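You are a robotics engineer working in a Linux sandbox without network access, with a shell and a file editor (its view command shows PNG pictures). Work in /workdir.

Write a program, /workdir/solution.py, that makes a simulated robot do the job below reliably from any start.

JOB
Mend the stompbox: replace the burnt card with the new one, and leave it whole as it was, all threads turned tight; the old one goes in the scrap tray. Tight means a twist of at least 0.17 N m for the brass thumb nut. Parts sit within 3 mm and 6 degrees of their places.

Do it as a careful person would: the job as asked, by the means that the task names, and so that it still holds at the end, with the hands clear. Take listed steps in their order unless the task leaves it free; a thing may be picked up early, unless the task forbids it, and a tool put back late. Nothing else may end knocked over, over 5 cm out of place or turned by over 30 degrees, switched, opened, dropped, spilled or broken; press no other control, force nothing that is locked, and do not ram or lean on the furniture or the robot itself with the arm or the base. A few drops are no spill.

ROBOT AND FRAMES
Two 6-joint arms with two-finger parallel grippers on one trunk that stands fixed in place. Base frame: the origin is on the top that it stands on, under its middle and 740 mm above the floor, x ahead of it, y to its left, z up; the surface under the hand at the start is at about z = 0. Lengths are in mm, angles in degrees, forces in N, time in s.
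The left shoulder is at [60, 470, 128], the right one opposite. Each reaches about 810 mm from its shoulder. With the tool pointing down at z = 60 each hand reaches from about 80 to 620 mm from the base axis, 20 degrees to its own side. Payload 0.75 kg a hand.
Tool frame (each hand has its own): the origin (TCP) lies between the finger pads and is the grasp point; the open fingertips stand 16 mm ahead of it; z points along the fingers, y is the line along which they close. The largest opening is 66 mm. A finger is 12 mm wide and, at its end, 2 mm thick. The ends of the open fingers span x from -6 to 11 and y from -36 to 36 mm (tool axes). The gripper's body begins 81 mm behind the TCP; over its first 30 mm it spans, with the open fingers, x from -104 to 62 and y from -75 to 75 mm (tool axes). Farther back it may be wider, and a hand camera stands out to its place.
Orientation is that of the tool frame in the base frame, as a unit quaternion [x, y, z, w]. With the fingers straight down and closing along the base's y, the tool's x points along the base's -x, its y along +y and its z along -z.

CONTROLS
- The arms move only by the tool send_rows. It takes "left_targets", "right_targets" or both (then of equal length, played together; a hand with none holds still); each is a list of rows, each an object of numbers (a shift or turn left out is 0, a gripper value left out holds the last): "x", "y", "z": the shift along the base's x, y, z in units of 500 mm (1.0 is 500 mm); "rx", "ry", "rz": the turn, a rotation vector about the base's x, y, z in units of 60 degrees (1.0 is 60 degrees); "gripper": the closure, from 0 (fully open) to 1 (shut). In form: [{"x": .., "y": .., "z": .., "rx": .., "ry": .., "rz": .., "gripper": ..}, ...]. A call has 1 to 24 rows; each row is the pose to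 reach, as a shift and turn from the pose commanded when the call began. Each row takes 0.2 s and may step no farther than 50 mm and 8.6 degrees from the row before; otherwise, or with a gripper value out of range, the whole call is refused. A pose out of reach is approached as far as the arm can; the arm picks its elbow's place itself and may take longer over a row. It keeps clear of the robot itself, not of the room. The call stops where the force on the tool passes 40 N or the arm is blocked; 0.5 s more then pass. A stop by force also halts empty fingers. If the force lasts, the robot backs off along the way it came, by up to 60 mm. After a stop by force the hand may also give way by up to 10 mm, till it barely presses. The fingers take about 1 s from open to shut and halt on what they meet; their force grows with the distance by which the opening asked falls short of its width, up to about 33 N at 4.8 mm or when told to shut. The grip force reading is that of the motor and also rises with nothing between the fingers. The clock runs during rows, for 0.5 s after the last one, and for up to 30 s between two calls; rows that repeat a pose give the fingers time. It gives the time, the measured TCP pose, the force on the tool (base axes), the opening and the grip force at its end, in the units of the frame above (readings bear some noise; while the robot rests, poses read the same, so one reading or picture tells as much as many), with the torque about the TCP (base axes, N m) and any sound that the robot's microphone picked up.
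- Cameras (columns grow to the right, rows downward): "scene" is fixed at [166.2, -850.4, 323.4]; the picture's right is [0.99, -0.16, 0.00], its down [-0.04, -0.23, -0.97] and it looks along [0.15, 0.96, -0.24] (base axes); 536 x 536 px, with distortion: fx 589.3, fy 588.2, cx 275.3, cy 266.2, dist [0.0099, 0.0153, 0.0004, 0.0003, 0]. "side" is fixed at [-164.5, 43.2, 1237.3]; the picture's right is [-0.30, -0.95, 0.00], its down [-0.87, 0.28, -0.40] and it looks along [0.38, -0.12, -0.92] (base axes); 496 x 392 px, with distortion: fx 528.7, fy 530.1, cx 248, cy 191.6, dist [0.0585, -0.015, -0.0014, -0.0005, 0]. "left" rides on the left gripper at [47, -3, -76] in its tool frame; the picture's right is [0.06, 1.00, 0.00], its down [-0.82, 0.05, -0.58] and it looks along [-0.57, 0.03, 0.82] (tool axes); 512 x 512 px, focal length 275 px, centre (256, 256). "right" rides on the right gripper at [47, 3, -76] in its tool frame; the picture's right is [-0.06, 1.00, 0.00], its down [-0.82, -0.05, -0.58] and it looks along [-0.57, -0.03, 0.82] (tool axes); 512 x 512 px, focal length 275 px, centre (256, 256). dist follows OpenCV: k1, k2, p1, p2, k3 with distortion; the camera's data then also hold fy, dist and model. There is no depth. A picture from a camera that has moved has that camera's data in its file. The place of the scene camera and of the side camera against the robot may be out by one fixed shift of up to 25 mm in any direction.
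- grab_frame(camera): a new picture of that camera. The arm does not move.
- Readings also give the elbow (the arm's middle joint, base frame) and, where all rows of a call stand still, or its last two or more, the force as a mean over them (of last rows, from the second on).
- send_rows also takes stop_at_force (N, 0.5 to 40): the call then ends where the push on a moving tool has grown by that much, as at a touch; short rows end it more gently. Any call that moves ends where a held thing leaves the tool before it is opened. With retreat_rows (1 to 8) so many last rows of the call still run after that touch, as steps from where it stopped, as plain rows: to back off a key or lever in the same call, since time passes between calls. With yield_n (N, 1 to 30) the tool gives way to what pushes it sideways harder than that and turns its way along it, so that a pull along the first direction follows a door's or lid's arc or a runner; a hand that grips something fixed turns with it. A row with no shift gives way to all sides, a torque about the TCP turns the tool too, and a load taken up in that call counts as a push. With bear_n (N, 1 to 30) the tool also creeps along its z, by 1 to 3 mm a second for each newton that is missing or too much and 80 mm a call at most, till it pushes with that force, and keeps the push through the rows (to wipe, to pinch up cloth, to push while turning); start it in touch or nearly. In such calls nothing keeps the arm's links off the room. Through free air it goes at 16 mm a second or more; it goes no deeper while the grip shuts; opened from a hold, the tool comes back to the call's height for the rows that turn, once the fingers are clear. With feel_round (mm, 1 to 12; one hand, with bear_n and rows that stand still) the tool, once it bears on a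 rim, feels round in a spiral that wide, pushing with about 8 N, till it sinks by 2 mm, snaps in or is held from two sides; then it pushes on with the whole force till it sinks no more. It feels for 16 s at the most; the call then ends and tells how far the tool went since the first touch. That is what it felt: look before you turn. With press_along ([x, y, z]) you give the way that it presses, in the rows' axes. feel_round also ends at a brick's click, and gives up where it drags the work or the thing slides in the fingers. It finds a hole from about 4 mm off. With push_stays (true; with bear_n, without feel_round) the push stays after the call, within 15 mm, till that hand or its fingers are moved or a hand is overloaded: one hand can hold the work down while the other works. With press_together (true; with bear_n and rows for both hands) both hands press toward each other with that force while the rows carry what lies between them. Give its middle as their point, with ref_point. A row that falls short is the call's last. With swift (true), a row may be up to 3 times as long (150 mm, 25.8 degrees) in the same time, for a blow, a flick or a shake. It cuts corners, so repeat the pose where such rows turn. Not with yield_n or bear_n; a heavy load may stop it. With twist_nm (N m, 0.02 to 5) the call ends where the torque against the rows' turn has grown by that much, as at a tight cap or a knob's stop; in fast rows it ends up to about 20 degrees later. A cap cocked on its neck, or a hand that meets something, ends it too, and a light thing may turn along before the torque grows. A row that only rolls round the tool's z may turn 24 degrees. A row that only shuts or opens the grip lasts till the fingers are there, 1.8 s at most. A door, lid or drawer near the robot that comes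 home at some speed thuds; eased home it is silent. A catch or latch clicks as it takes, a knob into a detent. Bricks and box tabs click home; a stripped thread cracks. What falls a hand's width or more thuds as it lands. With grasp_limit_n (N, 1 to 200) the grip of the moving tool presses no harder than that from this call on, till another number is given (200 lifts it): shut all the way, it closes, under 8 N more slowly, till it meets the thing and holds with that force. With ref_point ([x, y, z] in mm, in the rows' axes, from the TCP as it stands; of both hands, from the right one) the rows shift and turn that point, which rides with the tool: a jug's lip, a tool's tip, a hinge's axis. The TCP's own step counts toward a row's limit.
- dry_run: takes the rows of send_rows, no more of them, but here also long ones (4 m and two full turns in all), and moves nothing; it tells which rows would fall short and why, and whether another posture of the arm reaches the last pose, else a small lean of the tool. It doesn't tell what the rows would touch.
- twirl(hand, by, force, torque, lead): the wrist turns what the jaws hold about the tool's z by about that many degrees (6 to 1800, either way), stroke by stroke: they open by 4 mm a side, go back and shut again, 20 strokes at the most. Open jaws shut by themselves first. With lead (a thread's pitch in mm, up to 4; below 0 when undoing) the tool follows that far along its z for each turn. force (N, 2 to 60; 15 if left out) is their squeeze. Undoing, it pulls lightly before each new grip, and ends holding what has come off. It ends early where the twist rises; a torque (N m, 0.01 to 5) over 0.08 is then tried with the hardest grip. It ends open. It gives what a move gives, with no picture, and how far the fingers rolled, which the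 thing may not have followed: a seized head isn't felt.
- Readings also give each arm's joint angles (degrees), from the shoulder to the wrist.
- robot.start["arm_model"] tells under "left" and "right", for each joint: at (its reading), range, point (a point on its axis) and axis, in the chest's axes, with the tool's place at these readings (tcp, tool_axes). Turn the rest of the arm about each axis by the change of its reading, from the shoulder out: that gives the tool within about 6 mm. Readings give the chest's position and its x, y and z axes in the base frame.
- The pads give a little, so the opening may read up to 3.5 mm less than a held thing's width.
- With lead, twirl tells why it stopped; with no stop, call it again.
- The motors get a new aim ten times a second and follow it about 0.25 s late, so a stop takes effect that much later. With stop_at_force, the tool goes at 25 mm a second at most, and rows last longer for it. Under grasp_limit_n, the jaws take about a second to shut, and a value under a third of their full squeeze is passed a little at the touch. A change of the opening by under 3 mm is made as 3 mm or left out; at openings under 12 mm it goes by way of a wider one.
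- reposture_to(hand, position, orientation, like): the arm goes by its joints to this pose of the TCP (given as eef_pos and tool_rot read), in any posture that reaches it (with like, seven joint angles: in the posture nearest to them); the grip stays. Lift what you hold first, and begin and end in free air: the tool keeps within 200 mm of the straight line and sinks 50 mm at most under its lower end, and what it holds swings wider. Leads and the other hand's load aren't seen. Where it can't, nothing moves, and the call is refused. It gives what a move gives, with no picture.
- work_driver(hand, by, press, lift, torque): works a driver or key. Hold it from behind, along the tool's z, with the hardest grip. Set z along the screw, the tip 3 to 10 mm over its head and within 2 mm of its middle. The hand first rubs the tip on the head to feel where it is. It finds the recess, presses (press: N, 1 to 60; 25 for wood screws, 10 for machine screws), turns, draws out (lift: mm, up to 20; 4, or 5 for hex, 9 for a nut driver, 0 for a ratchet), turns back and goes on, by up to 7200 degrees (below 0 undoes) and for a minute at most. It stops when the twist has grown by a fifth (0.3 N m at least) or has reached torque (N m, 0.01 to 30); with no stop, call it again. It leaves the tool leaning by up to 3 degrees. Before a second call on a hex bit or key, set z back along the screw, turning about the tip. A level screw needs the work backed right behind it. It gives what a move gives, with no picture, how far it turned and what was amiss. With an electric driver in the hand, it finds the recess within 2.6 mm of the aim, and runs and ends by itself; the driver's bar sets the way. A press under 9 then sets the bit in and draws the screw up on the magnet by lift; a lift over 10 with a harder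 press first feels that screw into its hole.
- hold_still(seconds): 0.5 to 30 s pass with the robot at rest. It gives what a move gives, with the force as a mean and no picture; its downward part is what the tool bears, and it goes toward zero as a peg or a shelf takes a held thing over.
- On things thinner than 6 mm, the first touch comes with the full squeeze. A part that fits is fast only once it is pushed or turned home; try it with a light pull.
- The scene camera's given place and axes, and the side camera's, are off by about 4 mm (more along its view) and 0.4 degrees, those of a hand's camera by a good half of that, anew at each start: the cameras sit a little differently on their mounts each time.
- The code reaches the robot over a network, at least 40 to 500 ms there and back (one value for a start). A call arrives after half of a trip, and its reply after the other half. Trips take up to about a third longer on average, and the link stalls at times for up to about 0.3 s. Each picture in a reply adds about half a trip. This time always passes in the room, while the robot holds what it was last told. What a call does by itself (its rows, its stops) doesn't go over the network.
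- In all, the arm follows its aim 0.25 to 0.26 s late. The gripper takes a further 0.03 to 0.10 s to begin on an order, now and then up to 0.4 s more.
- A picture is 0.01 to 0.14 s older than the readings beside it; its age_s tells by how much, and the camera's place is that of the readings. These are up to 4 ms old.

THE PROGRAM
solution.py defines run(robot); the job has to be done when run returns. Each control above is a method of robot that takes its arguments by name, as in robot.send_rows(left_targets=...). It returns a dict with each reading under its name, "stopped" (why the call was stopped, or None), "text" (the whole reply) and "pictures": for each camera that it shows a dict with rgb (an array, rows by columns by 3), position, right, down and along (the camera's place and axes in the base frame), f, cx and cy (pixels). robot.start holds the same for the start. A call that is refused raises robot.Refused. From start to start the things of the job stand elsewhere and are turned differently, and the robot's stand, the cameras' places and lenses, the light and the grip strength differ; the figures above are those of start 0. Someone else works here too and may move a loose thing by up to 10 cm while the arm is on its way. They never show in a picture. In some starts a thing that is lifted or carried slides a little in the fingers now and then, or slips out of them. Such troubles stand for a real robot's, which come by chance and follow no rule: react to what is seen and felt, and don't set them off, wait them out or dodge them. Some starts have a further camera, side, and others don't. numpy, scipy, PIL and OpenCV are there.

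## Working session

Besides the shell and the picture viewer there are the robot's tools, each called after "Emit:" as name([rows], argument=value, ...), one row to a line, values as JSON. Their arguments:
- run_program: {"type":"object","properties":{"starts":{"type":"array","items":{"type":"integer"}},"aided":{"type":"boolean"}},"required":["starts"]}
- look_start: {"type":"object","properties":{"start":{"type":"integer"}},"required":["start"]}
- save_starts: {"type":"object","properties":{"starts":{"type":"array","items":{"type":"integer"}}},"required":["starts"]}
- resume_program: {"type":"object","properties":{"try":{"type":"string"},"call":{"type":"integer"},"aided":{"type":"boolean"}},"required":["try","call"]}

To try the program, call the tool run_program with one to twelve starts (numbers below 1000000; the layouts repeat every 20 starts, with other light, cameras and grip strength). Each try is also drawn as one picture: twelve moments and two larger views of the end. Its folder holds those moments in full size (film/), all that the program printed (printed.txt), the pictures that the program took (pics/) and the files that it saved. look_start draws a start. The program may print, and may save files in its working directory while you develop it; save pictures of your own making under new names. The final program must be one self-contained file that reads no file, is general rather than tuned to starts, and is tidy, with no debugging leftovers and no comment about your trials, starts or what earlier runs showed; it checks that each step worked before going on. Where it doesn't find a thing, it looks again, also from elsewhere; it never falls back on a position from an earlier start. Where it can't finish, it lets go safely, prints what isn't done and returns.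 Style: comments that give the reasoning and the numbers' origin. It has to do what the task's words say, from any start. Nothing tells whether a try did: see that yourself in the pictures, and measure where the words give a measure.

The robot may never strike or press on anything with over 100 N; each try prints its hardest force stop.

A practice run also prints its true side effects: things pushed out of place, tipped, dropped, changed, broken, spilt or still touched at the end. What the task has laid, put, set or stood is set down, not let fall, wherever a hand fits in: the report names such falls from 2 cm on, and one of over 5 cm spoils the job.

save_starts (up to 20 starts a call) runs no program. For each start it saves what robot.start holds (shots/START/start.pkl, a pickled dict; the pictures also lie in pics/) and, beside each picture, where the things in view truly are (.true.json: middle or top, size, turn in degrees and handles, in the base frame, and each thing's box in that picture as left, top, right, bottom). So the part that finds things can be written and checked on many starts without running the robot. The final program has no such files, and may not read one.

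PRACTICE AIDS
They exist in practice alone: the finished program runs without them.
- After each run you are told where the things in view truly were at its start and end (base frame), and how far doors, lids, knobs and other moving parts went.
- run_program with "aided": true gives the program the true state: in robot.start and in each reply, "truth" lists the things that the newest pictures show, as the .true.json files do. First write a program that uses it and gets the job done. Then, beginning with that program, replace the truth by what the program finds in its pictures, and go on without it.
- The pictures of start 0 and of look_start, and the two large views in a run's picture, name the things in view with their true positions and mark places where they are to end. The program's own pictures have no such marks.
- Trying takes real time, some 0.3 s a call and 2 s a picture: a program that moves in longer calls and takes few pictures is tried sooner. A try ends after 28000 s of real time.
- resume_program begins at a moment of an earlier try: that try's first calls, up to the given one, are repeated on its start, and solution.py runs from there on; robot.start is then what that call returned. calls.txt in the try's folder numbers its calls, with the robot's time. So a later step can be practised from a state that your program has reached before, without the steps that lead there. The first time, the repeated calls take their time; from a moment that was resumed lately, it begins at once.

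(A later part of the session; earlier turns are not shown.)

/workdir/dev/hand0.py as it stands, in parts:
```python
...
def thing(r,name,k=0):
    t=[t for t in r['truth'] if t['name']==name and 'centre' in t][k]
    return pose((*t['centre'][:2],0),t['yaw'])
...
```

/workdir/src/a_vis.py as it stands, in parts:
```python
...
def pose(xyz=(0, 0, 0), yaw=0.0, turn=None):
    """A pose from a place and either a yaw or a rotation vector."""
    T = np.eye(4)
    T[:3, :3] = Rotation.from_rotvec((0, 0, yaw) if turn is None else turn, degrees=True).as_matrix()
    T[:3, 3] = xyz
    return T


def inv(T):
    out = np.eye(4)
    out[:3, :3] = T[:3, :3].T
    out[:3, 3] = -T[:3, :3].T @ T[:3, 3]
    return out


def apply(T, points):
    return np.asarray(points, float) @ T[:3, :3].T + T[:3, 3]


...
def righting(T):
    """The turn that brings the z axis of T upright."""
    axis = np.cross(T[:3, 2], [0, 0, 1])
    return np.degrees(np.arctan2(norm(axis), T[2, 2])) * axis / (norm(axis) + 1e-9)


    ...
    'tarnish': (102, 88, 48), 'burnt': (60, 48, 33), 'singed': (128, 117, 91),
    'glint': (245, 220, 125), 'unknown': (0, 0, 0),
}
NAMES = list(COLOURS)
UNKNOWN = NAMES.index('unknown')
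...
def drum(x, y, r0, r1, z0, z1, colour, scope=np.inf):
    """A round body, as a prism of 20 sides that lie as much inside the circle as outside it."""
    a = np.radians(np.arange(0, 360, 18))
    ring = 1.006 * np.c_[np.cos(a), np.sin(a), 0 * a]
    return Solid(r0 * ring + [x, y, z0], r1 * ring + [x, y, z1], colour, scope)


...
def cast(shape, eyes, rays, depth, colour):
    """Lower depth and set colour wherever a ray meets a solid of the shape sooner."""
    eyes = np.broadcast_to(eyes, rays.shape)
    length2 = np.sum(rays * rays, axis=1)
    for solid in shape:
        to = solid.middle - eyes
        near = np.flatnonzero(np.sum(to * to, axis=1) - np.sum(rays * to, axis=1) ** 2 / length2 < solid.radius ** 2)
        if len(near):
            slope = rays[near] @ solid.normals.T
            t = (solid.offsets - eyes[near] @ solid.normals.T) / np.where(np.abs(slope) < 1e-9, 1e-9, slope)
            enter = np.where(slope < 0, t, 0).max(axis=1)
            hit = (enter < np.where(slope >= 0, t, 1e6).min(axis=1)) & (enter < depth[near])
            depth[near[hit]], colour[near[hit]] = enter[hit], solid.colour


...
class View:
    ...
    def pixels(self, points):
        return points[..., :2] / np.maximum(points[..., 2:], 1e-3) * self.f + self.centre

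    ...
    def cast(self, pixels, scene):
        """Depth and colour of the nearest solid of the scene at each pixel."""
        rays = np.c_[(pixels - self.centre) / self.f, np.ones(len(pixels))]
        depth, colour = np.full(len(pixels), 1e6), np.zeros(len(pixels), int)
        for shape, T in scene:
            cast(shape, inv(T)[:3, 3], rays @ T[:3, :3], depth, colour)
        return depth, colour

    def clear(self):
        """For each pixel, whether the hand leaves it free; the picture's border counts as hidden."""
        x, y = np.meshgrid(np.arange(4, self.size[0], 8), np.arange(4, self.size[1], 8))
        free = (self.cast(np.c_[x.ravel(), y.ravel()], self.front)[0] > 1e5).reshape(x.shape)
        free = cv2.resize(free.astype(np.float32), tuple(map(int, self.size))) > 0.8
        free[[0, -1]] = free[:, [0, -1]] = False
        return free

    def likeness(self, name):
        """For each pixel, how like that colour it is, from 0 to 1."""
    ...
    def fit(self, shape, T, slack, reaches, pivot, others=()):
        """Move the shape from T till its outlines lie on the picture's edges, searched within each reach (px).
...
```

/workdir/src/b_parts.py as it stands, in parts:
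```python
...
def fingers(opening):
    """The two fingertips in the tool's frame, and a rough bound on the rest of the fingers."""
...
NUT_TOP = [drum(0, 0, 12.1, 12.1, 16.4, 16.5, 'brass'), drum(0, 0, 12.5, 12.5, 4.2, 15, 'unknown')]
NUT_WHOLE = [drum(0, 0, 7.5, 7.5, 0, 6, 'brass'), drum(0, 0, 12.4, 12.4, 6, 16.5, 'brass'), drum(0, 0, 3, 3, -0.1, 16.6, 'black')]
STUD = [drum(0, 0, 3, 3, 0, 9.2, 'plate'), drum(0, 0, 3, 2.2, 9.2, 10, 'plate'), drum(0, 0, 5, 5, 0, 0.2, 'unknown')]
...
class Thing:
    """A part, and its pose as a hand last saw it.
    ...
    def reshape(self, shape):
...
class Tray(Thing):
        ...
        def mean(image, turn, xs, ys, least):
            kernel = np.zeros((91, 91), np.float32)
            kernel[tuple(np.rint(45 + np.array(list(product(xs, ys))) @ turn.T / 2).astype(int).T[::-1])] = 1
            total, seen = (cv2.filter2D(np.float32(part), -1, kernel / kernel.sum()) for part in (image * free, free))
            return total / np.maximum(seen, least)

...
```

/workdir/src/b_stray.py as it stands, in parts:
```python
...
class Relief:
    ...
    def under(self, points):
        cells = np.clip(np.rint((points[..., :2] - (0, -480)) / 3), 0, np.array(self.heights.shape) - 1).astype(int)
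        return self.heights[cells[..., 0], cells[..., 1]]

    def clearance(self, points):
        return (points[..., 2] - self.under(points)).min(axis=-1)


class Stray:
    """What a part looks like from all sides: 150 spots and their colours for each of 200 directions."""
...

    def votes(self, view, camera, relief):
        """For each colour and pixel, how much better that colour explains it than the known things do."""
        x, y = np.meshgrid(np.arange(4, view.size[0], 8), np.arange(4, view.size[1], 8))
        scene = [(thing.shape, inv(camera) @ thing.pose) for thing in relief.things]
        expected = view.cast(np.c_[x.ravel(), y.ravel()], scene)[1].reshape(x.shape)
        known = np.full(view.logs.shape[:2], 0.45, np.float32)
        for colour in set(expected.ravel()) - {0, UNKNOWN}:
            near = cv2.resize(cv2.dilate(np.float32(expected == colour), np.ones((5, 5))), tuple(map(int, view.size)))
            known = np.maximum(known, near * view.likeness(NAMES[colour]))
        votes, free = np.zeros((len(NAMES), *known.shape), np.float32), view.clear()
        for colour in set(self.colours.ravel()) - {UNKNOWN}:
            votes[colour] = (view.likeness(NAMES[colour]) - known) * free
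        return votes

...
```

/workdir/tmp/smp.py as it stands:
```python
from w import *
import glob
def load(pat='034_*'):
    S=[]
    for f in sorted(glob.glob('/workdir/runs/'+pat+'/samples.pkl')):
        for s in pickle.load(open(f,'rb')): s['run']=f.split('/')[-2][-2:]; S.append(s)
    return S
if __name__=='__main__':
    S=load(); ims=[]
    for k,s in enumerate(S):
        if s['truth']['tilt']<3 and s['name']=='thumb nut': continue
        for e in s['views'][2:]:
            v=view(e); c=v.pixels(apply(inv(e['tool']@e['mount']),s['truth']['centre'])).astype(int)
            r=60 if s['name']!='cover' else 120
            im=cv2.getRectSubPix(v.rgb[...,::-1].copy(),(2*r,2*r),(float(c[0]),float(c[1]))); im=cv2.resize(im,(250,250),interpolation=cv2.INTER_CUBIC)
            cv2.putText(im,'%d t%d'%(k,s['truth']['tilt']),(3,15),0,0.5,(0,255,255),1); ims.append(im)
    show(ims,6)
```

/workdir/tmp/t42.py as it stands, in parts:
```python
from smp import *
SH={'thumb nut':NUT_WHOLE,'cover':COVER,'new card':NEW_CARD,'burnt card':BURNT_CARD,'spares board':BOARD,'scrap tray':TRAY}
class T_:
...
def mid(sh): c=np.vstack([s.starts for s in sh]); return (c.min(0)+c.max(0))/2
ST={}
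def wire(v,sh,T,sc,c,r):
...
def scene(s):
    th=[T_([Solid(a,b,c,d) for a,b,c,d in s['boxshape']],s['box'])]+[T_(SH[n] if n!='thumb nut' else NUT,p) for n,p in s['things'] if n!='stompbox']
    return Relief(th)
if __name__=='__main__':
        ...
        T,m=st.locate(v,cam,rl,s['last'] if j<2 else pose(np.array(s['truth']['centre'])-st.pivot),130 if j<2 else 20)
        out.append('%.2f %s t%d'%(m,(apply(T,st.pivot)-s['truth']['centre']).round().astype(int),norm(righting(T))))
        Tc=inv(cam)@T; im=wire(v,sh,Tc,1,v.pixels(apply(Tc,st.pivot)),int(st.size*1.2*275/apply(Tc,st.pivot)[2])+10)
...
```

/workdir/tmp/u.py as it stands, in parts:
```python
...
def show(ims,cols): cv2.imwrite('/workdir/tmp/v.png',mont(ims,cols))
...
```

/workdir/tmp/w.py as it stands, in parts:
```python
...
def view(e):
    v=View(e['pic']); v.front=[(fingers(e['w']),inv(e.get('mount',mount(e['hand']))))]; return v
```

View /workdir/tmp/v.png

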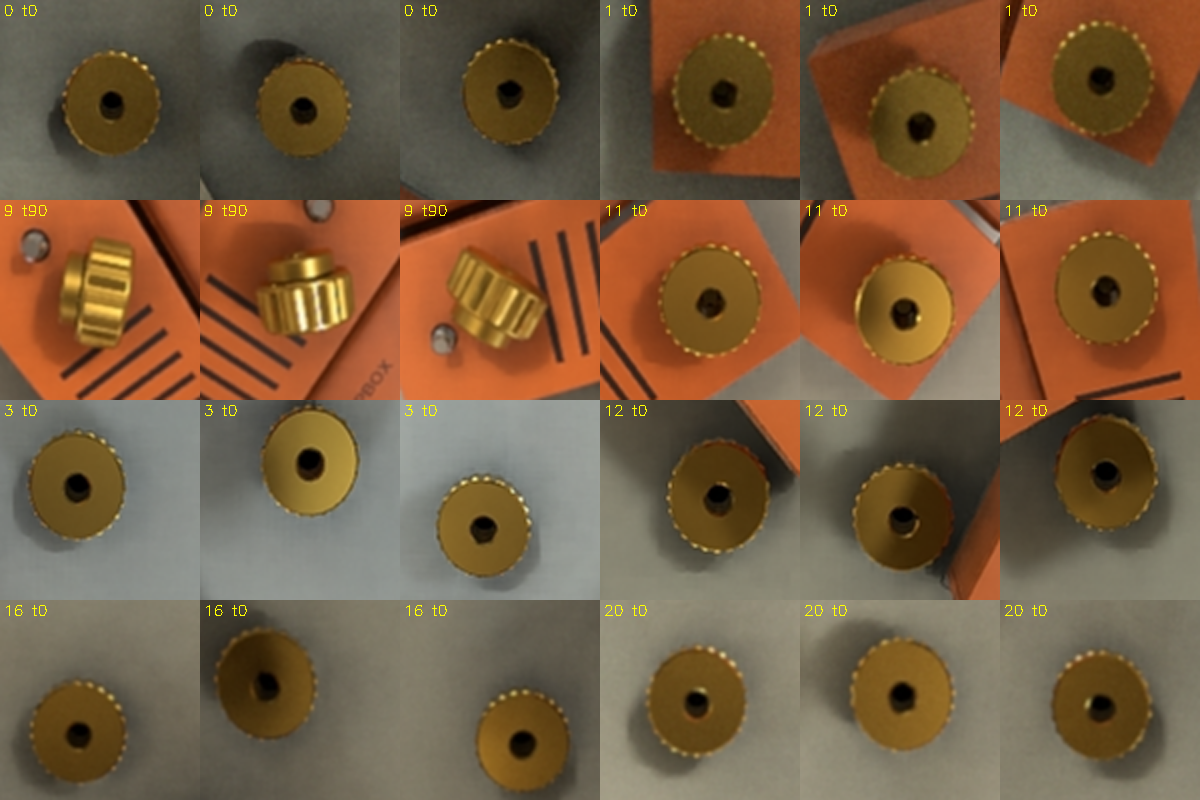

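```bash
cd /workdir/tmp; cat > t44.py <<'EOF'
from t42 import *
S=load(); ims=[]
for k in eval(sys.argv[1]):
    s=S[k]; sh=SH[s['name']]
    if s['name'] not in ST: ST[s['name']]=Stray(sh,mid(sh))
    st=ST[s['name']]; rl=scene(s)
    for j in eval(sys.argv[2]):
        e=s['views'][j]; v=view(e); cam=e['tool']@e['mount']; V=st.votes(v,cam,rl)
        im=np.dstack([np.clip(V[NAMES.index(n)]*250+128,0,255) for n in (['black','brass','brass'] if s['name']=='thumb nut' else ['black','orange','orange'])]).astype(np.uint8)
        ims+=[cv2.resize(v.rgb[...,::-1].copy(),(300,300),interpolation=cv2.INTER_AREA),cv2.resize(im,(300,300),interpolation=cv2.INTER_AREA)]
    print(k,s['truth']['centre'],rl.under(np.array(s['truth']['centre'])),apply(inv(s['box']),s['truth']['centre']),[n for n,p in s['things']])
show(ims,4)
EOF
python t44.py "[11,9,17]" "[1,2]"
```

```text
11 [176.0, 79.0, 61.0] 0.0 [-51.41  34.97  61.49] ['stompbox', 'spares board', 'scrap tray', 'new card']
9 [332.0, 28.0, 59.0] 0.0 [35.42 25.92 58.5 ] ['stompbox', 'spares board', 'scrap tray', 'new card', 'thumb nut']
17 [242.0, -31.0, 41.0] 0.0 [ 1.69 26.03 40.28] ['stompbox', 'spares board', 'scrap tray', 'new card', 'thumb nut', 'thumb nut']
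```

View /workdir/tmp/v.png

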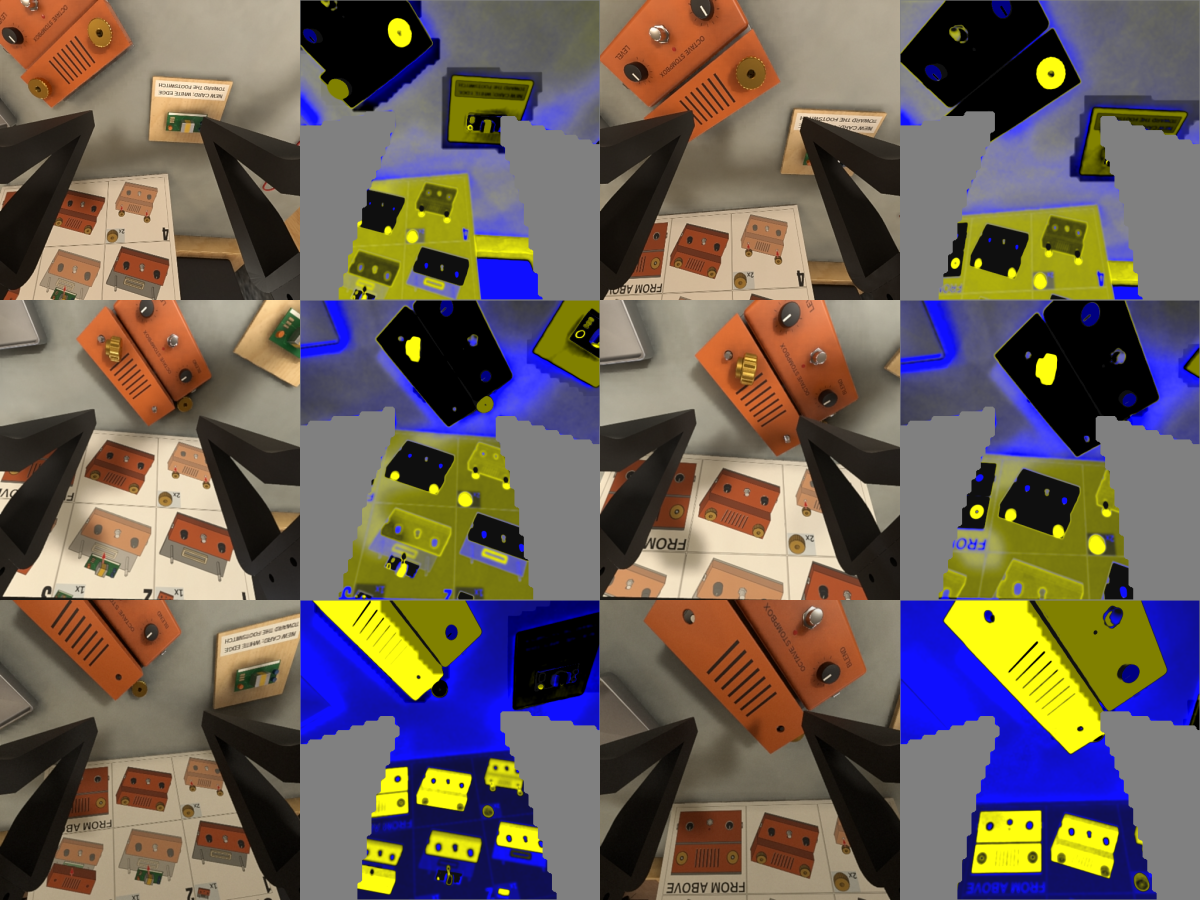

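```bash
cd /workdir; python - <<'EOF'
s=open('src/a_vis.py').read()
s=s.replace("""            t = (solid.offsets - eyes[near] @ solid.normals.T) / np.where(np.abs(slope) < 1e-9, 1e-9, slope)
""","""            slope[np.abs(slope) < 1e-9] = 1e-9
            t = (solid.offsets - eyes[near] @ solid.normals.T) / slope
""")
open('src/a_vis.py','w').write(s)
s=open('src/b_stray.py').read()
i=s.index('    def votes(')
s=s[:i]+'''    def votes(self, view, relief):
        """For each colour and pixel, how much better that colour explains it than the known things do."""
        x, y = np.meshgrid(np.arange(4, view.size[0], 8), np.arange(4, view.size[1], 8))
        scene = [(thing.shape, inv(view.pose) @ thing.pose) for thing in relief.things]
        expected = view.cast(np.c_[x.ravel(), y.ravel()], scene)[1].reshape(x.shape)
        known = np.full(view.logs.shape[:2], 0.45, np.float32)
        for colour in set(expected.ravel()) - {0, UNKNOWN}:
            near = cv2.resize(cv2.dilate(np.float32(expected == colour), np.ones((5, 5))), tuple(map(int, view.size)))
            known = np.maximum(known, near * view.likeness(NAMES[colour]))
        votes, free = np.zeros((len(NAMES), *known.shape), np.float32), view.clear()
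        for colour in set(self.colours.ravel()) - {UNKNOWN}:
            votes[colour] = (view.likeness(NAMES[colour]) - known) * free
        return votes

    def locate(self, views, relief, near, radius):
        """The pose at which the part best explains the pictures, and the mean vote for it in each (0.55 at best).

        Many random poses within radius of near are tried, at rest on the relief, and the best ones climb from there.
        """
        rng, votes = np.random.default_rng(0), [self.votes(view, relief) for view in views]

        def judge(turns, middles):
            R = turns.as_matrix().astype(np.float32).transpose(0, 2, 1)
            # Most parts land upright. The readings' heights are good to 10 mm.
            gap = relief.clearance(self.hull @ R + middles[:, None])
            doubt = 0.015 * (1 - R[:, 2, 2]) + 0.005 * np.maximum(np.abs(gap - 2) - 10, 0)
            doubt += 0.005 * np.maximum(norm(middles[:, :2] - near[:2], axis=1) - radius - 10, 0)
            worth, means = 0, []
            for view, vote in zip(views, votes):
                eyes = np.einsum('nij,nj->ni', R, view.pose[:3, 3] - middles)
                k = np.argmax(eyes @ self.directions.T, axis=1)
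                seen = self.spots[k] @ (R @ np.float32(view.pose[:3, :3])) + np.float32(apply(inv(view.pose), middles))[:, None]
                at = np.clip(np.rint(view.pixels(seen)), 0, view.size - 1).astype(int)
                means.append(vote[self.colours[k], at[..., 1], at[..., 0]].mean(axis=1))
                worth += (means[-1] - doubt) * self.areas[k] / np.sum(eyes ** 2, axis=1)
            return worth, np.transpose(means)

        count = 20000
        tilts = rng.normal(0, 1, (count, 3)) * [1, 1, 0] * rng.choice([0.05, 0.3, 2.0], (count, 1))
        turns = Rotation.from_rotvec(tilts) * Rotation.from_rotvec(rng.uniform(-np.pi, np.pi, (count, 1)) * [0, 0, 1])
        middles = near + rng.uniform(-radius, radius, (count, 3))
        middles[:, 2] -= relief.clearance(self.hull @ turns.as_matrix().transpose(0, 2, 1) + middles[:, None])
        worth, means = judge(turns, middles)
        best = np.arange(count)
        for kept, step in zip(np.geomspace(400, 12, 22).astype(int), np.geomspace(5, 0.25, 22)):
            best = np.repeat(best[np.argsort(-worth[best])[:kept]], 24)
            change = rng.normal(0, step, (len(best), 7)) * (rng.random((len(best), 7)) < 0.5)
            change[::24] = 0
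            middles = middles[best] + change[:, :3] + change[:, 6:] * (middles[best] - views[0].pose[:3, 3]) / 60
            turns = Rotation.from_rotvec(change[:, 3:6] / self.size * 1.5) * turns[best]
            worth, means = judge(turns, middles)
            # Each pose leaves only its best variant, so that unlike poses stay in the race.
            best = worth.reshape(-1, 24).argmax(axis=1) + np.arange(0, len(worth), 24)
        k = worth.argmax()
        return pose(middles[k], turn=turns[k].as_rotvec(degrees=True)) @ pose(-self.pivot), means[k]
'''
open('src/b_stray.py','w').write(s)
s=open('tmp/t42.py').read()
i=s.index("    for j in eval(sys.argv[2]):")
s=s[:i]+'''    for js in eval(sys.argv[2]):
        vs=[view(s['views'][j]) for j in js]
        for v,j in zip(vs,js): v.pose=s['views'][j]['tool']@s['views'][j]['mount']
        T,m=st.locate(vs,rl,s['last'][:3,3] if js[0]<2 else np.array(s['truth']['centre']),130 if js[0]<2 else 20)
        out.append('%s %s t%d'%(m,(apply(T,st.pivot)-s['truth']['centre']).round().astype(int),norm(righting(T))))
        for v,j in list(zip(vs,js))[:int(os.environ.get('NV',1))]:
          Tc=inv(v.pose)@T; im=wire(v,sh,Tc,1,v.pixels(apply(Tc,st.pivot)),int(st.size*1.2*275/apply(Tc,st.pivot)[2])+10)
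          cv2.putText(im,'%d.%d'%(k,j),(3,15),0,0.5,(0,255,255),1); ims.append(cv2.resize(im,(200,200),interpolation=cv2.INTER_AREA))
    print(k,s['name'][:9],'t%d'%s['truth']['tilt'],' | '.join(out),'%.0fs'%(time.time()-t0))
  show(ims,6)
'''
open('tmp/t42.py','w').write('import os\n'+s)
EOF
cd tmp; python t42.py "range(23)" "[(2,3,4)]"
```

```text
0 thumb nut t0 [0.5  0.49 0.47] [ 0  3 -3] t25 3s
1 thumb nut t0 [0.51 0.48 0.51] [-3  3  7] t118 3s
2 new card t32 [0.29 0.25 0.1 ] [-2  3 -3] t30 3s
3 thumb nut t0 [0.45 0.47 0.46] [-3 -6  5] t50 2s
4 thumb nut t0 [0.43 0.41 0.45] [ 4 -3  8] t52 3s
5 cover t0 [0.25 0.23 0.27] [ 2 -8 64] t96 3s
6 burnt car t174 [0.41 0.37 0.39] [ 4 -2  1] t161 3s
7 new card t0 [0.34 0.28 0.28] [-2 -6  1] t1 3s
8 thumb nut t0 [0.48 0.49 0.5 ] [-2 -2  2] t23 3s
9 thumb nut t90 [0.52 0.49 0.45] [-2 -2  2] t88 3s
10 new card t37 [0.15 0.25 0.27] [-2 -1 -1] t43 3s
11 thumb nut t0 [0.49 0.48 0.5 ] [-2  1  4] t130 3s
12 thumb nut t0 [0.5  0.37 0.44] [ 1  6 -5] t30 3s
13 cover t0 [0.28 0.18 0.12] [-17 -11  94] t108 3s
14 new card t0 [0.31 0.23 0.27] [-2  4 -4] t12 3s
15 thumb nut t0 [0.49 0.47 0.5 ] [ 1 -1  0] t35 3s
16 thumb nut t0 [0.48 0.45 0.47] [ 6 -5  9] t115 3s
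17 cover t1 [0.28 0.16 0.25] [-17   3  75] t114 3s
18 new card t10 [0.22 0.26 0.17] [-1 -2 -3] t10 3s
19 thumb nut t0 [0.49 0.49 0.5 ] [-2 -8  7] t127 3s
20 thumb nut t0 [0.5  0.48 0.47] [ 0 -3  7] t150 3s
21 cover t0 [0.27 0.17 0.2 ] [-25  -2  93] t109 3s
22 new card t12 [0.37 0.38 0.34] [-2 -6 -3] t12 3s
```

View /workdir/tmp/v.png

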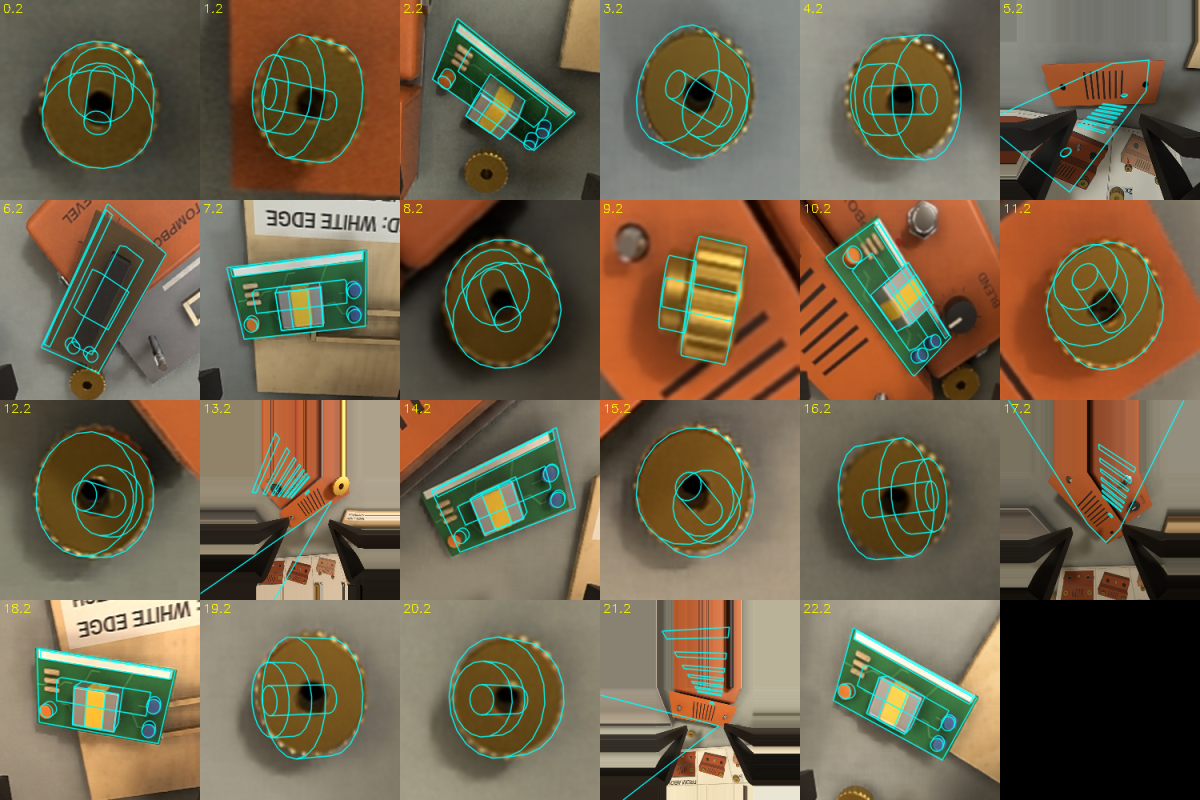

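```bash
cd /workdir; python - <<'EOF'
s=open('src/a_vis.py').read()
s=s.replace("'glint': (245, 220, 125), 'unknown'","'glint': (245, 220, 125), 'bore': (26, 18, 8), 'unknown'")
open('src/a_vis.py','w').write(s)
s=open('src/b_parts.py').read()
s=s.replace("drum(0, 0, 3, 3, -0.1, 16.6, 'black')]","drum(0, 0, 3, 3, -0.1, 16.6, 'bore')]")
open('src/b_parts.py','w').write(s)
s=open('src/b_stray.py').read()
i=s.index('    def votes(')
s=s[:i]+'''    def votes(self, view, relief):
        """For each colour and pixel, how much better that colour explains it than the known things do; and their depth."""
        x, y = np.meshgrid(np.arange(4, view.size[0], 8), np.arange(4, view.size[1], 8))
        scene = [(thing.shape, inv(view.pose) @ thing.pose) for thing in relief.things]
        depth, expected = (image.reshape(x.shape) for image in view.cast(np.c_[x.ravel(), y.ravel()], scene))
        known = np.full(view.logs.shape[:2], 0.45, np.float32)
        for colour in set(expected.ravel()) - {0, UNKNOWN}:
            near = cv2.resize(cv2.dilate(np.float32(expected == colour), np.ones((5, 5))), tuple(map(int, view.size)))
            known = np.maximum(known, near * view.likeness(NAMES[colour]))
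        votes, free = np.zeros((len(NAMES), *known.shape), np.float32), view.clear()
        for colour in set(self.colours.ravel()) - {UNKNOWN}:
            votes[colour] = (view.likeness(NAMES[colour]) - known) * free
        return votes, depth

    def locate(self, views, relief, near, radius):
        """The pose at which the part best explains the pictures, and the mean vote for it in each (0.55 at best).

        Many random poses within radius of near are tried, at rest on the relief, and the best ones climb from there.
        The cameras' places disagree by a few mm, so the part's middle may differ a little from picture to picture.
        """
        rng, evidence = np.random.default_rng(0), [self.votes(view, relief) for view in views]

        def judge(turns, middles):
            R, middle = turns.as_matrix().astype(np.float32).transpose(0, 2, 1), middles.mean(axis=0)
            # Most parts land upright and none on its end. The readings' heights are good to 10 mm.
            doubt = 0.01 * (1 - R[:, 2, 2]) + 0.5 * np.maximum(np.abs(R[:, 0, 2]) - 0.5, 0)
            doubt += 0.005 * np.maximum(np.abs(relief.clearance(self.hull @ R + middle[:, None]) - 2) - 10, 0)
            doubt += 0.005 * np.maximum(norm(middle[:, :2] - near[:2], axis=1) - radius - 10, 0)
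            doubt += 0.001 * np.sum((middles - middle) ** 2, axis=2).mean(axis=0)
            worth, means = 0, []
            for view, (votes, depth), middle in zip(views, evidence, middles):
                k = np.argmax(np.einsum('nij,nj->ni', R, view.pose[:3, 3] - middle) @ self.directions.T, axis=1)
                seen = self.spots[k] @ (R @ np.float32(view.pose[:3, :3])) + np.float32(apply(inv(view.pose), middle))[:, None]
                x, y = np.moveaxis(np.clip(np.rint(view.pixels(seen)), 0, view.size - 1).astype(int), -1, 0)
                vote = votes[self.colours[k], y, x] * (depth[y // 8, x // 8] > seen[..., 2] - 15)
                means.append(vote.mean(axis=1))
                worth += self.areas[k] * np.sum((vote - doubt[:, None]) / np.sum(seen ** 2, axis=2), axis=1)
            return worth, np.transpose(means)

        count = 20000
        tilts = rng.normal(0, 1, (count, 3)) * [1, 1, 0] * rng.choice([0.05, 0.3, 2.0], (count, 1))
        turns = Rotation.from_rotvec(tilts) * Rotation.from_rotvec(rng.uniform(-np.pi, np.pi, (count, 1)) * [0, 0, 1])
        middle = near + rng.uniform(-radius, radius, (count, 3))
        middle[:, 2] -= relief.clearance(self.hull @ turns.as_matrix().transpose(0, 2, 1) + middle[:, None])
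        middles, best = np.array([middle] * len(views)), np.arange(count)
        worth, means = judge(turns, middles)
        for kept, step in zip(np.geomspace(300, 12, 30).astype(int), np.geomspace(5, 0.25, 30)):
            best = np.repeat(best[np.argsort(-worth[best])[:kept]], 24)
            change = rng.normal(0, step, (2 + len(views), len(best), 3)) * (rng.random((2 + len(views), len(best), 1)) < 0.35)
            change[:, ::24] = 0
            turns = Rotation.from_rotvec(change[0] / self.size * 1.5) * turns[best]
            middles = middles[:, best] + change[1] + change[2:] * 0.7
            worth, means = judge(turns, middles)
            # Each pose leaves only its best variant, so that unlike poses stay in the race.
            best = worth.reshape(-1, 24).argmax(axis=1) + np.arange(0, len(worth), 24)
        k = worth.argmax()
        self.dbg = middles[:, k] - middles[:, k].mean(axis=0)  #D
        return pose(middles[:, k].mean(axis=0), turn=turns[k].as_rotvec(degrees=True)) @ pose(-self.pivot), means[k]
'''
open('src/b_stray.py','w').write(s)
s=open('tmp/t42.py').read()
s=s.replace("for v,j in list(zip(vs,js))[:int(os.environ.get('NV',1))]:\n          Tc=inv(v.pose)@T;","for v,j,d in list(zip(vs,js,st.dbg))[:int(os.environ.get('NV',1))]:\n          Tc=inv(v.pose)@pose(d)@T;")
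open('tmp/t42.py','w').write(s)
EOF
cd tmp; python t42.py "range(23)" "[(2,3,4)]"
```

```text
0 thumb nut t0 [0.54 0.51 0.52] [0 1 0] t21 4s
1 thumb nut t0 [0.51 0.5  0.53] [-2  4  3] t24 4s
2 new card t32 [0.28 0.25 0.13] [-2  3  1] t25 5s
3 thumb nut t0 [0.53 0.53 0.52] [-3 -7  1] t16 4s
4 thumb nut t0 [0.5  0.51 0.51] [ 4 -3  5] t17 4s
5 cover t0 [0.46 0.35 0.44] [-1 -6  0] t165 4s
6 burnt car t174 [0.44 0.38 0.46] [ 6 -1 -3] t169 5s
7 new card t0 [0.37 0.37 0.39] [-1 -7  1] t1 4s
8 thumb nut t0 [0.51 0.48 0.51] [-1 -3  7] t27 4s
9 thumb nut t90 [0.52 0.52 0.45] [-2 -2  0] t85 4s
10 new card t37 [0.24 0.29 0.26] [-3 -1  2] t51 4s
11 thumb nut t0 [0.49 0.49 0.51] [0 4 1] t15 4s
12 thumb nut t0 [0.52 0.39 0.44] [-1  5  1] t14 4s
13 cover t0 [ 0.08 -0.   -0.04] [-9  7 83] t67 4s
14 new card t0 [0.28 0.22 0.26] [-2  4  1] t12 4s
15 thumb nut t0 [0.52 0.5  0.51] [1 0 4] t25 4s
16 thumb nut t0 [0.5  0.43 0.51] [ 6 -6  4] t15 4s
17 cover t1 [0.37 0.29 0.34] [-4 -8 18] t139 4s
18 new card t10 [0.18 0.27 0.18] [-1 -2  0] t7 4s
19 thumb nut t0 [0.51 0.51 0.51] [-3 -3  7] t23 4s
20 thumb nut t0 [0.5  0.5  0.49] [1 0 8] t28 4s
21 cover t0 [-0.14 -0.06 -0.15] [-18 -17  96] t111 4s
22 new card t12 [0.37 0.37 0.35] [-2 -6 -2] t13 4s
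```

View /workdir/tmp/v.png

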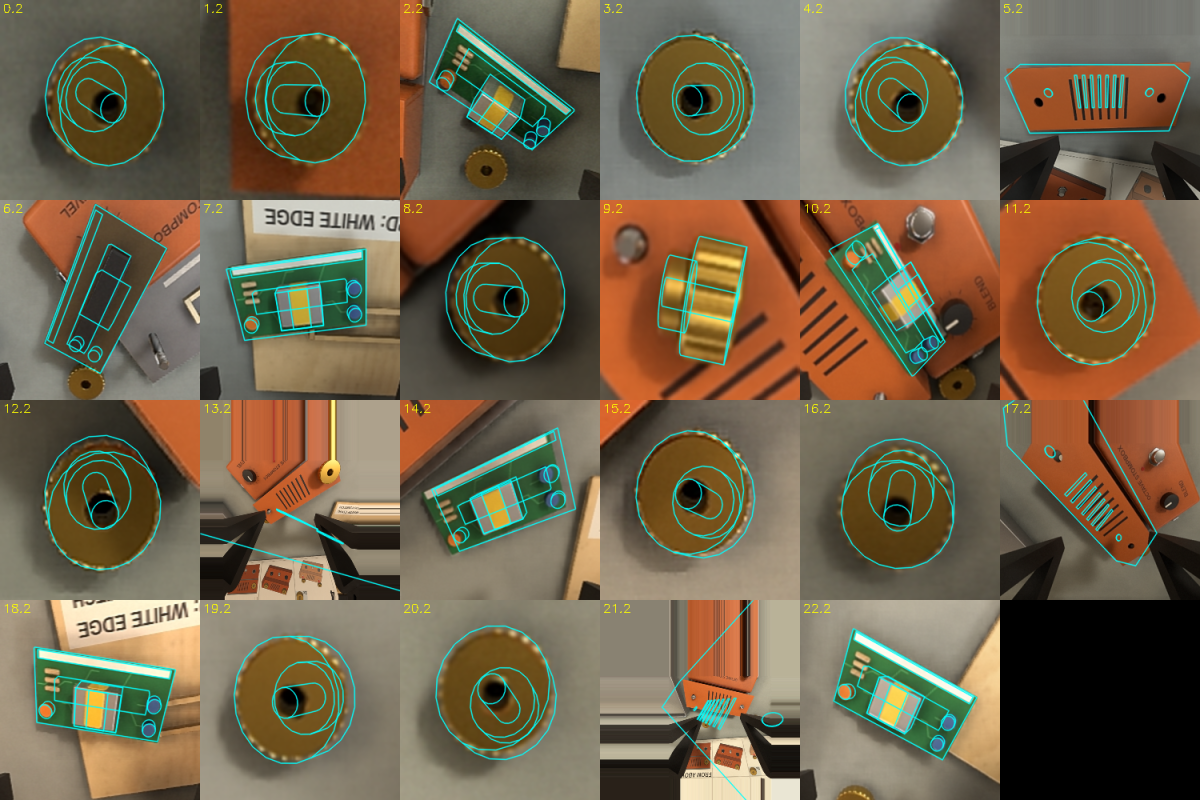

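```bash
cd /workdir; cat > src/b_stray.py <<'EOF'


# ---------------------------------------------------------------- finding a part that has fallen

def hand_points(opening):
    """Points along the fingers' edges and on the gripper's body, in the tool's frame."""
    edges = [np.linspace(solid.low, solid.high, 12).reshape(-1, 3) for solid in fingers(opening)]
    return np.vstack(edges + [np.mgrid[-104:62:7j, -75:75:6j, -111:-81:2j].reshape(3, -1).T])


class Relief:
    """The heights of the bench and of what is on it, 3 mm apart; each thing counts as margin mm wider than it is.

    Behind x = back the leaflet may rise, at 54 degrees. The robot's trunk is 85 mm in radius.
    """

    def __init__(self, things, floor, back, margin):
        self.things, self.floor, self.back = things, floor, back
        x, y = np.mgrid[-60:660:3, -540:540:3]
        spots = np.c_[x.ravel(), y.ravel(), np.full(x.size, 200.0)]
        depth = np.full(len(spots), 200.0 - floor)
        for thing in things:
            down = np.tile(-thing.pose[2, :3], (len(spots), 1))
            cast(thing.shape, apply(inv(thing.pose), spots), down, depth, np.zeros(len(spots), int))
        width = 2 * (margin // 3) + 1
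        heights = cv2.dilate(200 - depth.reshape(x.shape), cv2.getStructuringElement(cv2.MORPH_ELLIPSE, (width, width)))
        self.heights = np.max([heights, 1.37 * (x - back), np.where(np.hypot(x, y) < 85, 400, floor)], axis=0)

    def clearance(self, points):
        """How far the lowest of each set of points is above it."""
        cells = np.clip(np.rint((points[..., :2] + (60, 540)) / 3), 0, np.array(self.heights.shape) - 1).astype(int)
        return (points[..., 2] - self.heights[cells[..., 0], cells[..., 1]]).min(axis=-1)


class Stray:
    """What a part looks like from all sides: 150 spots and their colours for each of 300 directions."""

    def __init__(self, shape):
        self.rng, self.shape = np.random.default_rng(0), shape
        z, spiral = np.linspace(-1, 1, 300), np.radians(137.5) * np.arange(300)
        self.directions = np.c_[np.sqrt(1 - z * z) * np.cos(spiral), np.sqrt(1 - z * z) * np.sin(spiral), z]
        corners = np.vstack([solid.starts for solid in shape])
        self.middle = (corners.min(axis=0) + corners.max(axis=0)) / 2
        self.size = norm(corners - self.middle, axis=1).max()
        spots, colours, areas = [], [], []
        # This sequence fills a square evenly, however early it is cut off.
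        square = (np.arange(3000)[:, None] * [0.7548777, 0.5698403] % 1 * 2 - 1) * self.size
        for direction in self.directions:
            eyes = self.middle + 200 * direction + square @ np.linalg.svd(direction[None])[2][1:]
            depth, colour = np.full(len(eyes), 1e6), np.zeros(len(eyes), int)
            cast(shape, eyes, np.tile(-direction, (len(eyes), 1)), depth, colour)
            hits = np.resize(np.flatnonzero(depth < 1e6), 150)
            spots.append(eyes[hits] - depth[hits, None] * direction - self.middle)
            colours.append(colour[hits])
            areas.append(np.mean(depth < 1e6))
        self.spots, self.colours, self.areas = np.array(spots, np.float32), np.array(colours), np.array(areas)
        self.hull = np.vstack(spots)[np.argmax(np.vstack(spots) @ self.directions[::5].T, axis=0)]

    def votes(self, view, relief):
        """For each colour and pixel, how much better that colour explains it than the known things do; and their depth."""
        x, y = np.meshgrid(np.arange(4, view.size[0], 8), np.arange(4, view.size[1], 8))
        scene = [(thing.shape, inv(view.pose) @ thing.pose) for thing in relief.things]
        depth, expected = (image.reshape(x.shape) for image in view.cast(np.c_[x.ravel(), y.ravel()], scene))
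        known = np.full(view.logs.shape[:2], 0.45, np.float32)
        for colour in set(expected.ravel()) - {0, UNKNOWN}:
            near = cv2.resize(cv2.dilate(np.float32(expected == colour), np.ones((5, 5))), tuple(map(int, view.size)))
            known = np.maximum(known, near * view.likeness(NAMES[colour]))
        votes, free = np.zeros((len(NAMES), *known.shape), np.float32), view.clear()
        for colour in set(self.colours.ravel()) - {UNKNOWN}:
            votes[colour] = (view.likeness(NAMES[colour]) - known) * free
        return votes, depth

    def climb(self, views, relief, turns, middle, nimble):
        """Let the best of these poses climb to where the part best explains the pictures; nimble scales their turning.

        Gives the best pose and the mean vote for it (0.55 at most). The cameras' places disagree by a few mm,
        so the part's middle may differ a little from picture to picture.
        """
        evidence = [self.votes(view, relief) for view in views]

        def judge():
            R, mean = turns.as_matrix().astype(np.float32).transpose(0, 2, 1), middles.mean(axis=0)
            # Most parts land upright, and none on its end. The readings' heights are good to 10 mm.
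            doubt = 0.01 * (1 - R[:, 2, 2]) + np.maximum(np.abs(R[:, 0, 2]) - 0.6, 0)
            doubt += 0.005 * np.maximum(np.abs(relief.clearance(self.hull @ R + mean[:, None])) - 10, 0)
            doubt += 0.05 * np.maximum(mean[:, 0] - relief.back - 15, 0) + 0.001 * np.var(middles, axis=0).sum(axis=1)
            worth, means = 0, []
            for view, (votes, depth), at in zip(views, evidence, middles):
                k = np.argmax(np.einsum('nij,nj->ni', R, view.pose[:3, 3] - at) @ self.directions.T, axis=1)
                seen = self.spots[k] @ (R @ np.float32(view.pose[:3, :3])) + np.float32(apply(inv(view.pose), at))[:, None]
                x, y = np.moveaxis(np.clip(np.rint(view.pixels(seen)), 0, view.size - 1).astype(int), -1, 0)
                vote = votes[self.colours[k], y, x] * (depth[y // 8, x // 8] > seen[..., 2] - 15)
                means.append(vote.mean(axis=1))
                worth += self.areas[k] * np.sum((vote - doubt[:, None]) / np.maximum(np.sum(seen ** 2, axis=2), 1e4), axis=1)
            return worth, np.median(means, axis=0)

        middles, best = np.array([middle] * len(views)), np.arange(len(middle))
        worth, vote = judge()
        for kept, step in zip(np.geomspace(300, 12, 30).astype(int), np.geomspace(5, 0.25, 30)):
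            best = np.repeat(best[np.argsort(-worth[best])[:kept]], 24)
            size = 2 + len(views), len(best)
            change = self.rng.normal(0, step, (*size, 3)) * (self.rng.random((*size, 1)) < 0.35)
            change[:, ::24] = 0
            turns = Rotation.from_rotvec(nimble * change[0] / self.size) * turns[best]
            middles = middles[:, best] + change[1] + 0.7 * change[2:]
            worth, vote = judge()
            # Each pose leaves only its best variant, so that unlike poses stay in the race.
            best = worth.reshape(-1, 24).argmax(axis=1) + np.arange(0, len(worth), 24)
        k = worth.argmax()
        self.dbg = middles[:, k] - middles[:, k].mean(axis=0)  #D
        return pose(middles[:, k].mean(axis=0), turn=turns[k].as_rotvec(degrees=True)) @ pose(-self.middle), vote[k]

    def locate(self, views, relief, near, radius, count=40000):
        """Climb from random poses that rest on the relief within radius of near."""
        tilts = self.rng.normal(0, 1, (count, 3)) * [1, 1, 0] * self.rng.choice([0.05, 0.3, 2.0], (count, 1))
        turns = Rotation.from_rotvec(tilts) * Rotation.from_rotvec(self.rng.uniform(-np.pi, np.pi, (count, 1)) * [0, 0, 1])
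        middle = near + self.rng.uniform(-radius, radius, (count, 3))
        middle[:, 2] -= relief.clearance(self.hull @ turns.as_matrix().transpose(0, 2, 1) + middle[:, None])
        return self.climb(views, relief, turns, middle, 1.5)

    def follow(self, view, relief, T):
        """Climb from a known pose without turning it."""
        middle = apply(T, self.middle) + self.rng.normal(0, 4, (30, 3))
        return self.climb([view], relief, Rotation.from_matrix([T[:3, :3]] * 30), middle, 0)
EOF
cd tmp; python - <<'EOF'
s=open('t42.py').read()
s=s.replace("return Relief(th)","return Relief(th,s['box'][2,3],max(425,s['box'][0,3]+124),3)").replace("Stray(sh,mid(sh))","Stray(sh)").replace("st.pivot","st.middle").replace("out.append('%s %s","out.append('%.2f %s")
s=s.replace("130 if js[0]<2 else 20)","130 if js[0]<2 else 25)")
s=s.replace("        for v,j,d in","""        if s['name']!='thumb nut':
          P=Thing(s['name'],sh,dict(table=5),period=360,least=0.6); fs=[]
          for a in (0,90,180,270) if P.vented else (0,):
           for v in vs:
            oth=[(t.shape,inv(v.pose)@t.pose) for t in rl.things]
            f=P.fit(v,inv(v.pose)@T@pose(st.middle,turn=(a,0,0))@pose(-st.middle),(14,10,7,5,3,2),(6,6,6,12,12,8),oth); W=v.pose@f.T; fs.append((f.share*f.count,'%d:%.2f/%d t%d %s'%(a,f.share,f.count,norm(righting(W)),(apply(W,st.middle)-s['truth']['centre']).round().astype(int))))
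          out+=[b for a,b in sorted(fs)[::-1][:3]]
        for v,j,d in""")
open('t42.py','w').write(s)
EOF
python t42.py "[2,5,6,7,10,13,14,17,18,21,22,0,1,9,12]" "[(2,3,4)]"
```

```text
2 new card t32 0.26 [-3  4  0] t35 | 0:0.43/118 t41 [ 0  2 -2] | 0:0.41/112 t42 [ 2  3 -3] | 0:0.40/108 t44 [ 0  1 -3] 6s
5 cover t0 0.36 [  1 -14  17] t110 | 90:1.00/546 t0 [-3 -6  1] | 90:1.00/499 t0 [-1 -6  2] | 90:1.00/482 t0 [-3 -8  1] 7s
6 burnt car t174 0.42 [ 6 -1 -3] t176 | 0:0.82/166 t173 [ 4  0 -1] | 0:0.76/153 t173 [ 7  0 -2] | 0:0.77/130 t173 [ 6 -2 -1] 6s
7 new card t0 0.41 [-1 -7  1] t6 | 0:0.95/248 t0 [ 0 -6  0] | 0:0.32/98 t21 [ 2 -5 -1] | 0:0.29/88 t25 [ 2 -7 -2] 6s
10 new card t37 0.28 [-2 -1 -3] t37 | 0:0.97/228 t37 [-2 -2  0] | 0:0.93/221 t37 [-2 -1  0] | 0:0.94/193 t37 [-2 -2 -1] 5s
13 cover t0 0.29 [-8 14 31] t106 | 270:1.00/428 t0 [0 3 1] | 90:0.92/117 t157 [-2  0 27] | 180:0.80/130 t85 [-19  19  34] 6s
14 new card t0 0.24 [-1  2  6] t12 | 0:0.36/106 t23 [2 4 2] | 0:0.35/95 t24 [3 3 1] | 0:0.34/97 t28 [ 3  5 -1] 5s
17 cover t1 0.34 [ -8 -16  12] t108 | 270:0.95/486 t2 [ 5 -6  1] | 90:0.89/163 t177 [ 5 -6  1] | 270:0.51/282 t40 [  9 -11  -1] 7s
18 new card t10 0.23 [-1 -2  1] t7 | 0:0.92/235 t9 [-1 -3  1] | 0:0.42/121 t24 [ 2 -3  1] | 0:0.32/95 t25 [ 2 -1 -1] 5s
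21 cover t0 0.32 [ 2 14 13] t152 | 180:1.00/445 t0 [-1 -2  0] | 180:0.81/362 t1 [2 6 0] | 180:0.71/388 t2 [2 6 0] 6s
22 new card t12 0.36 [-2 -6  1] t7 | 0:0.90/254 t11 [-2 -6 -1] | 0:0.38/110 t24 [ 2 -6 -3] | 0:0.29/85 t24 [ 2 -6 -3] 6s
0 thumb nut t0 0.51 [0 3 0] t2 5s
1 thumb nut t0 0.50 [-2  6  3] t5 5s
9 thumb nut t90 0.48 [-2 -2 -1] t93 5s
12 thumb nut t0 0.48 [1 5 1] t10 5s
```

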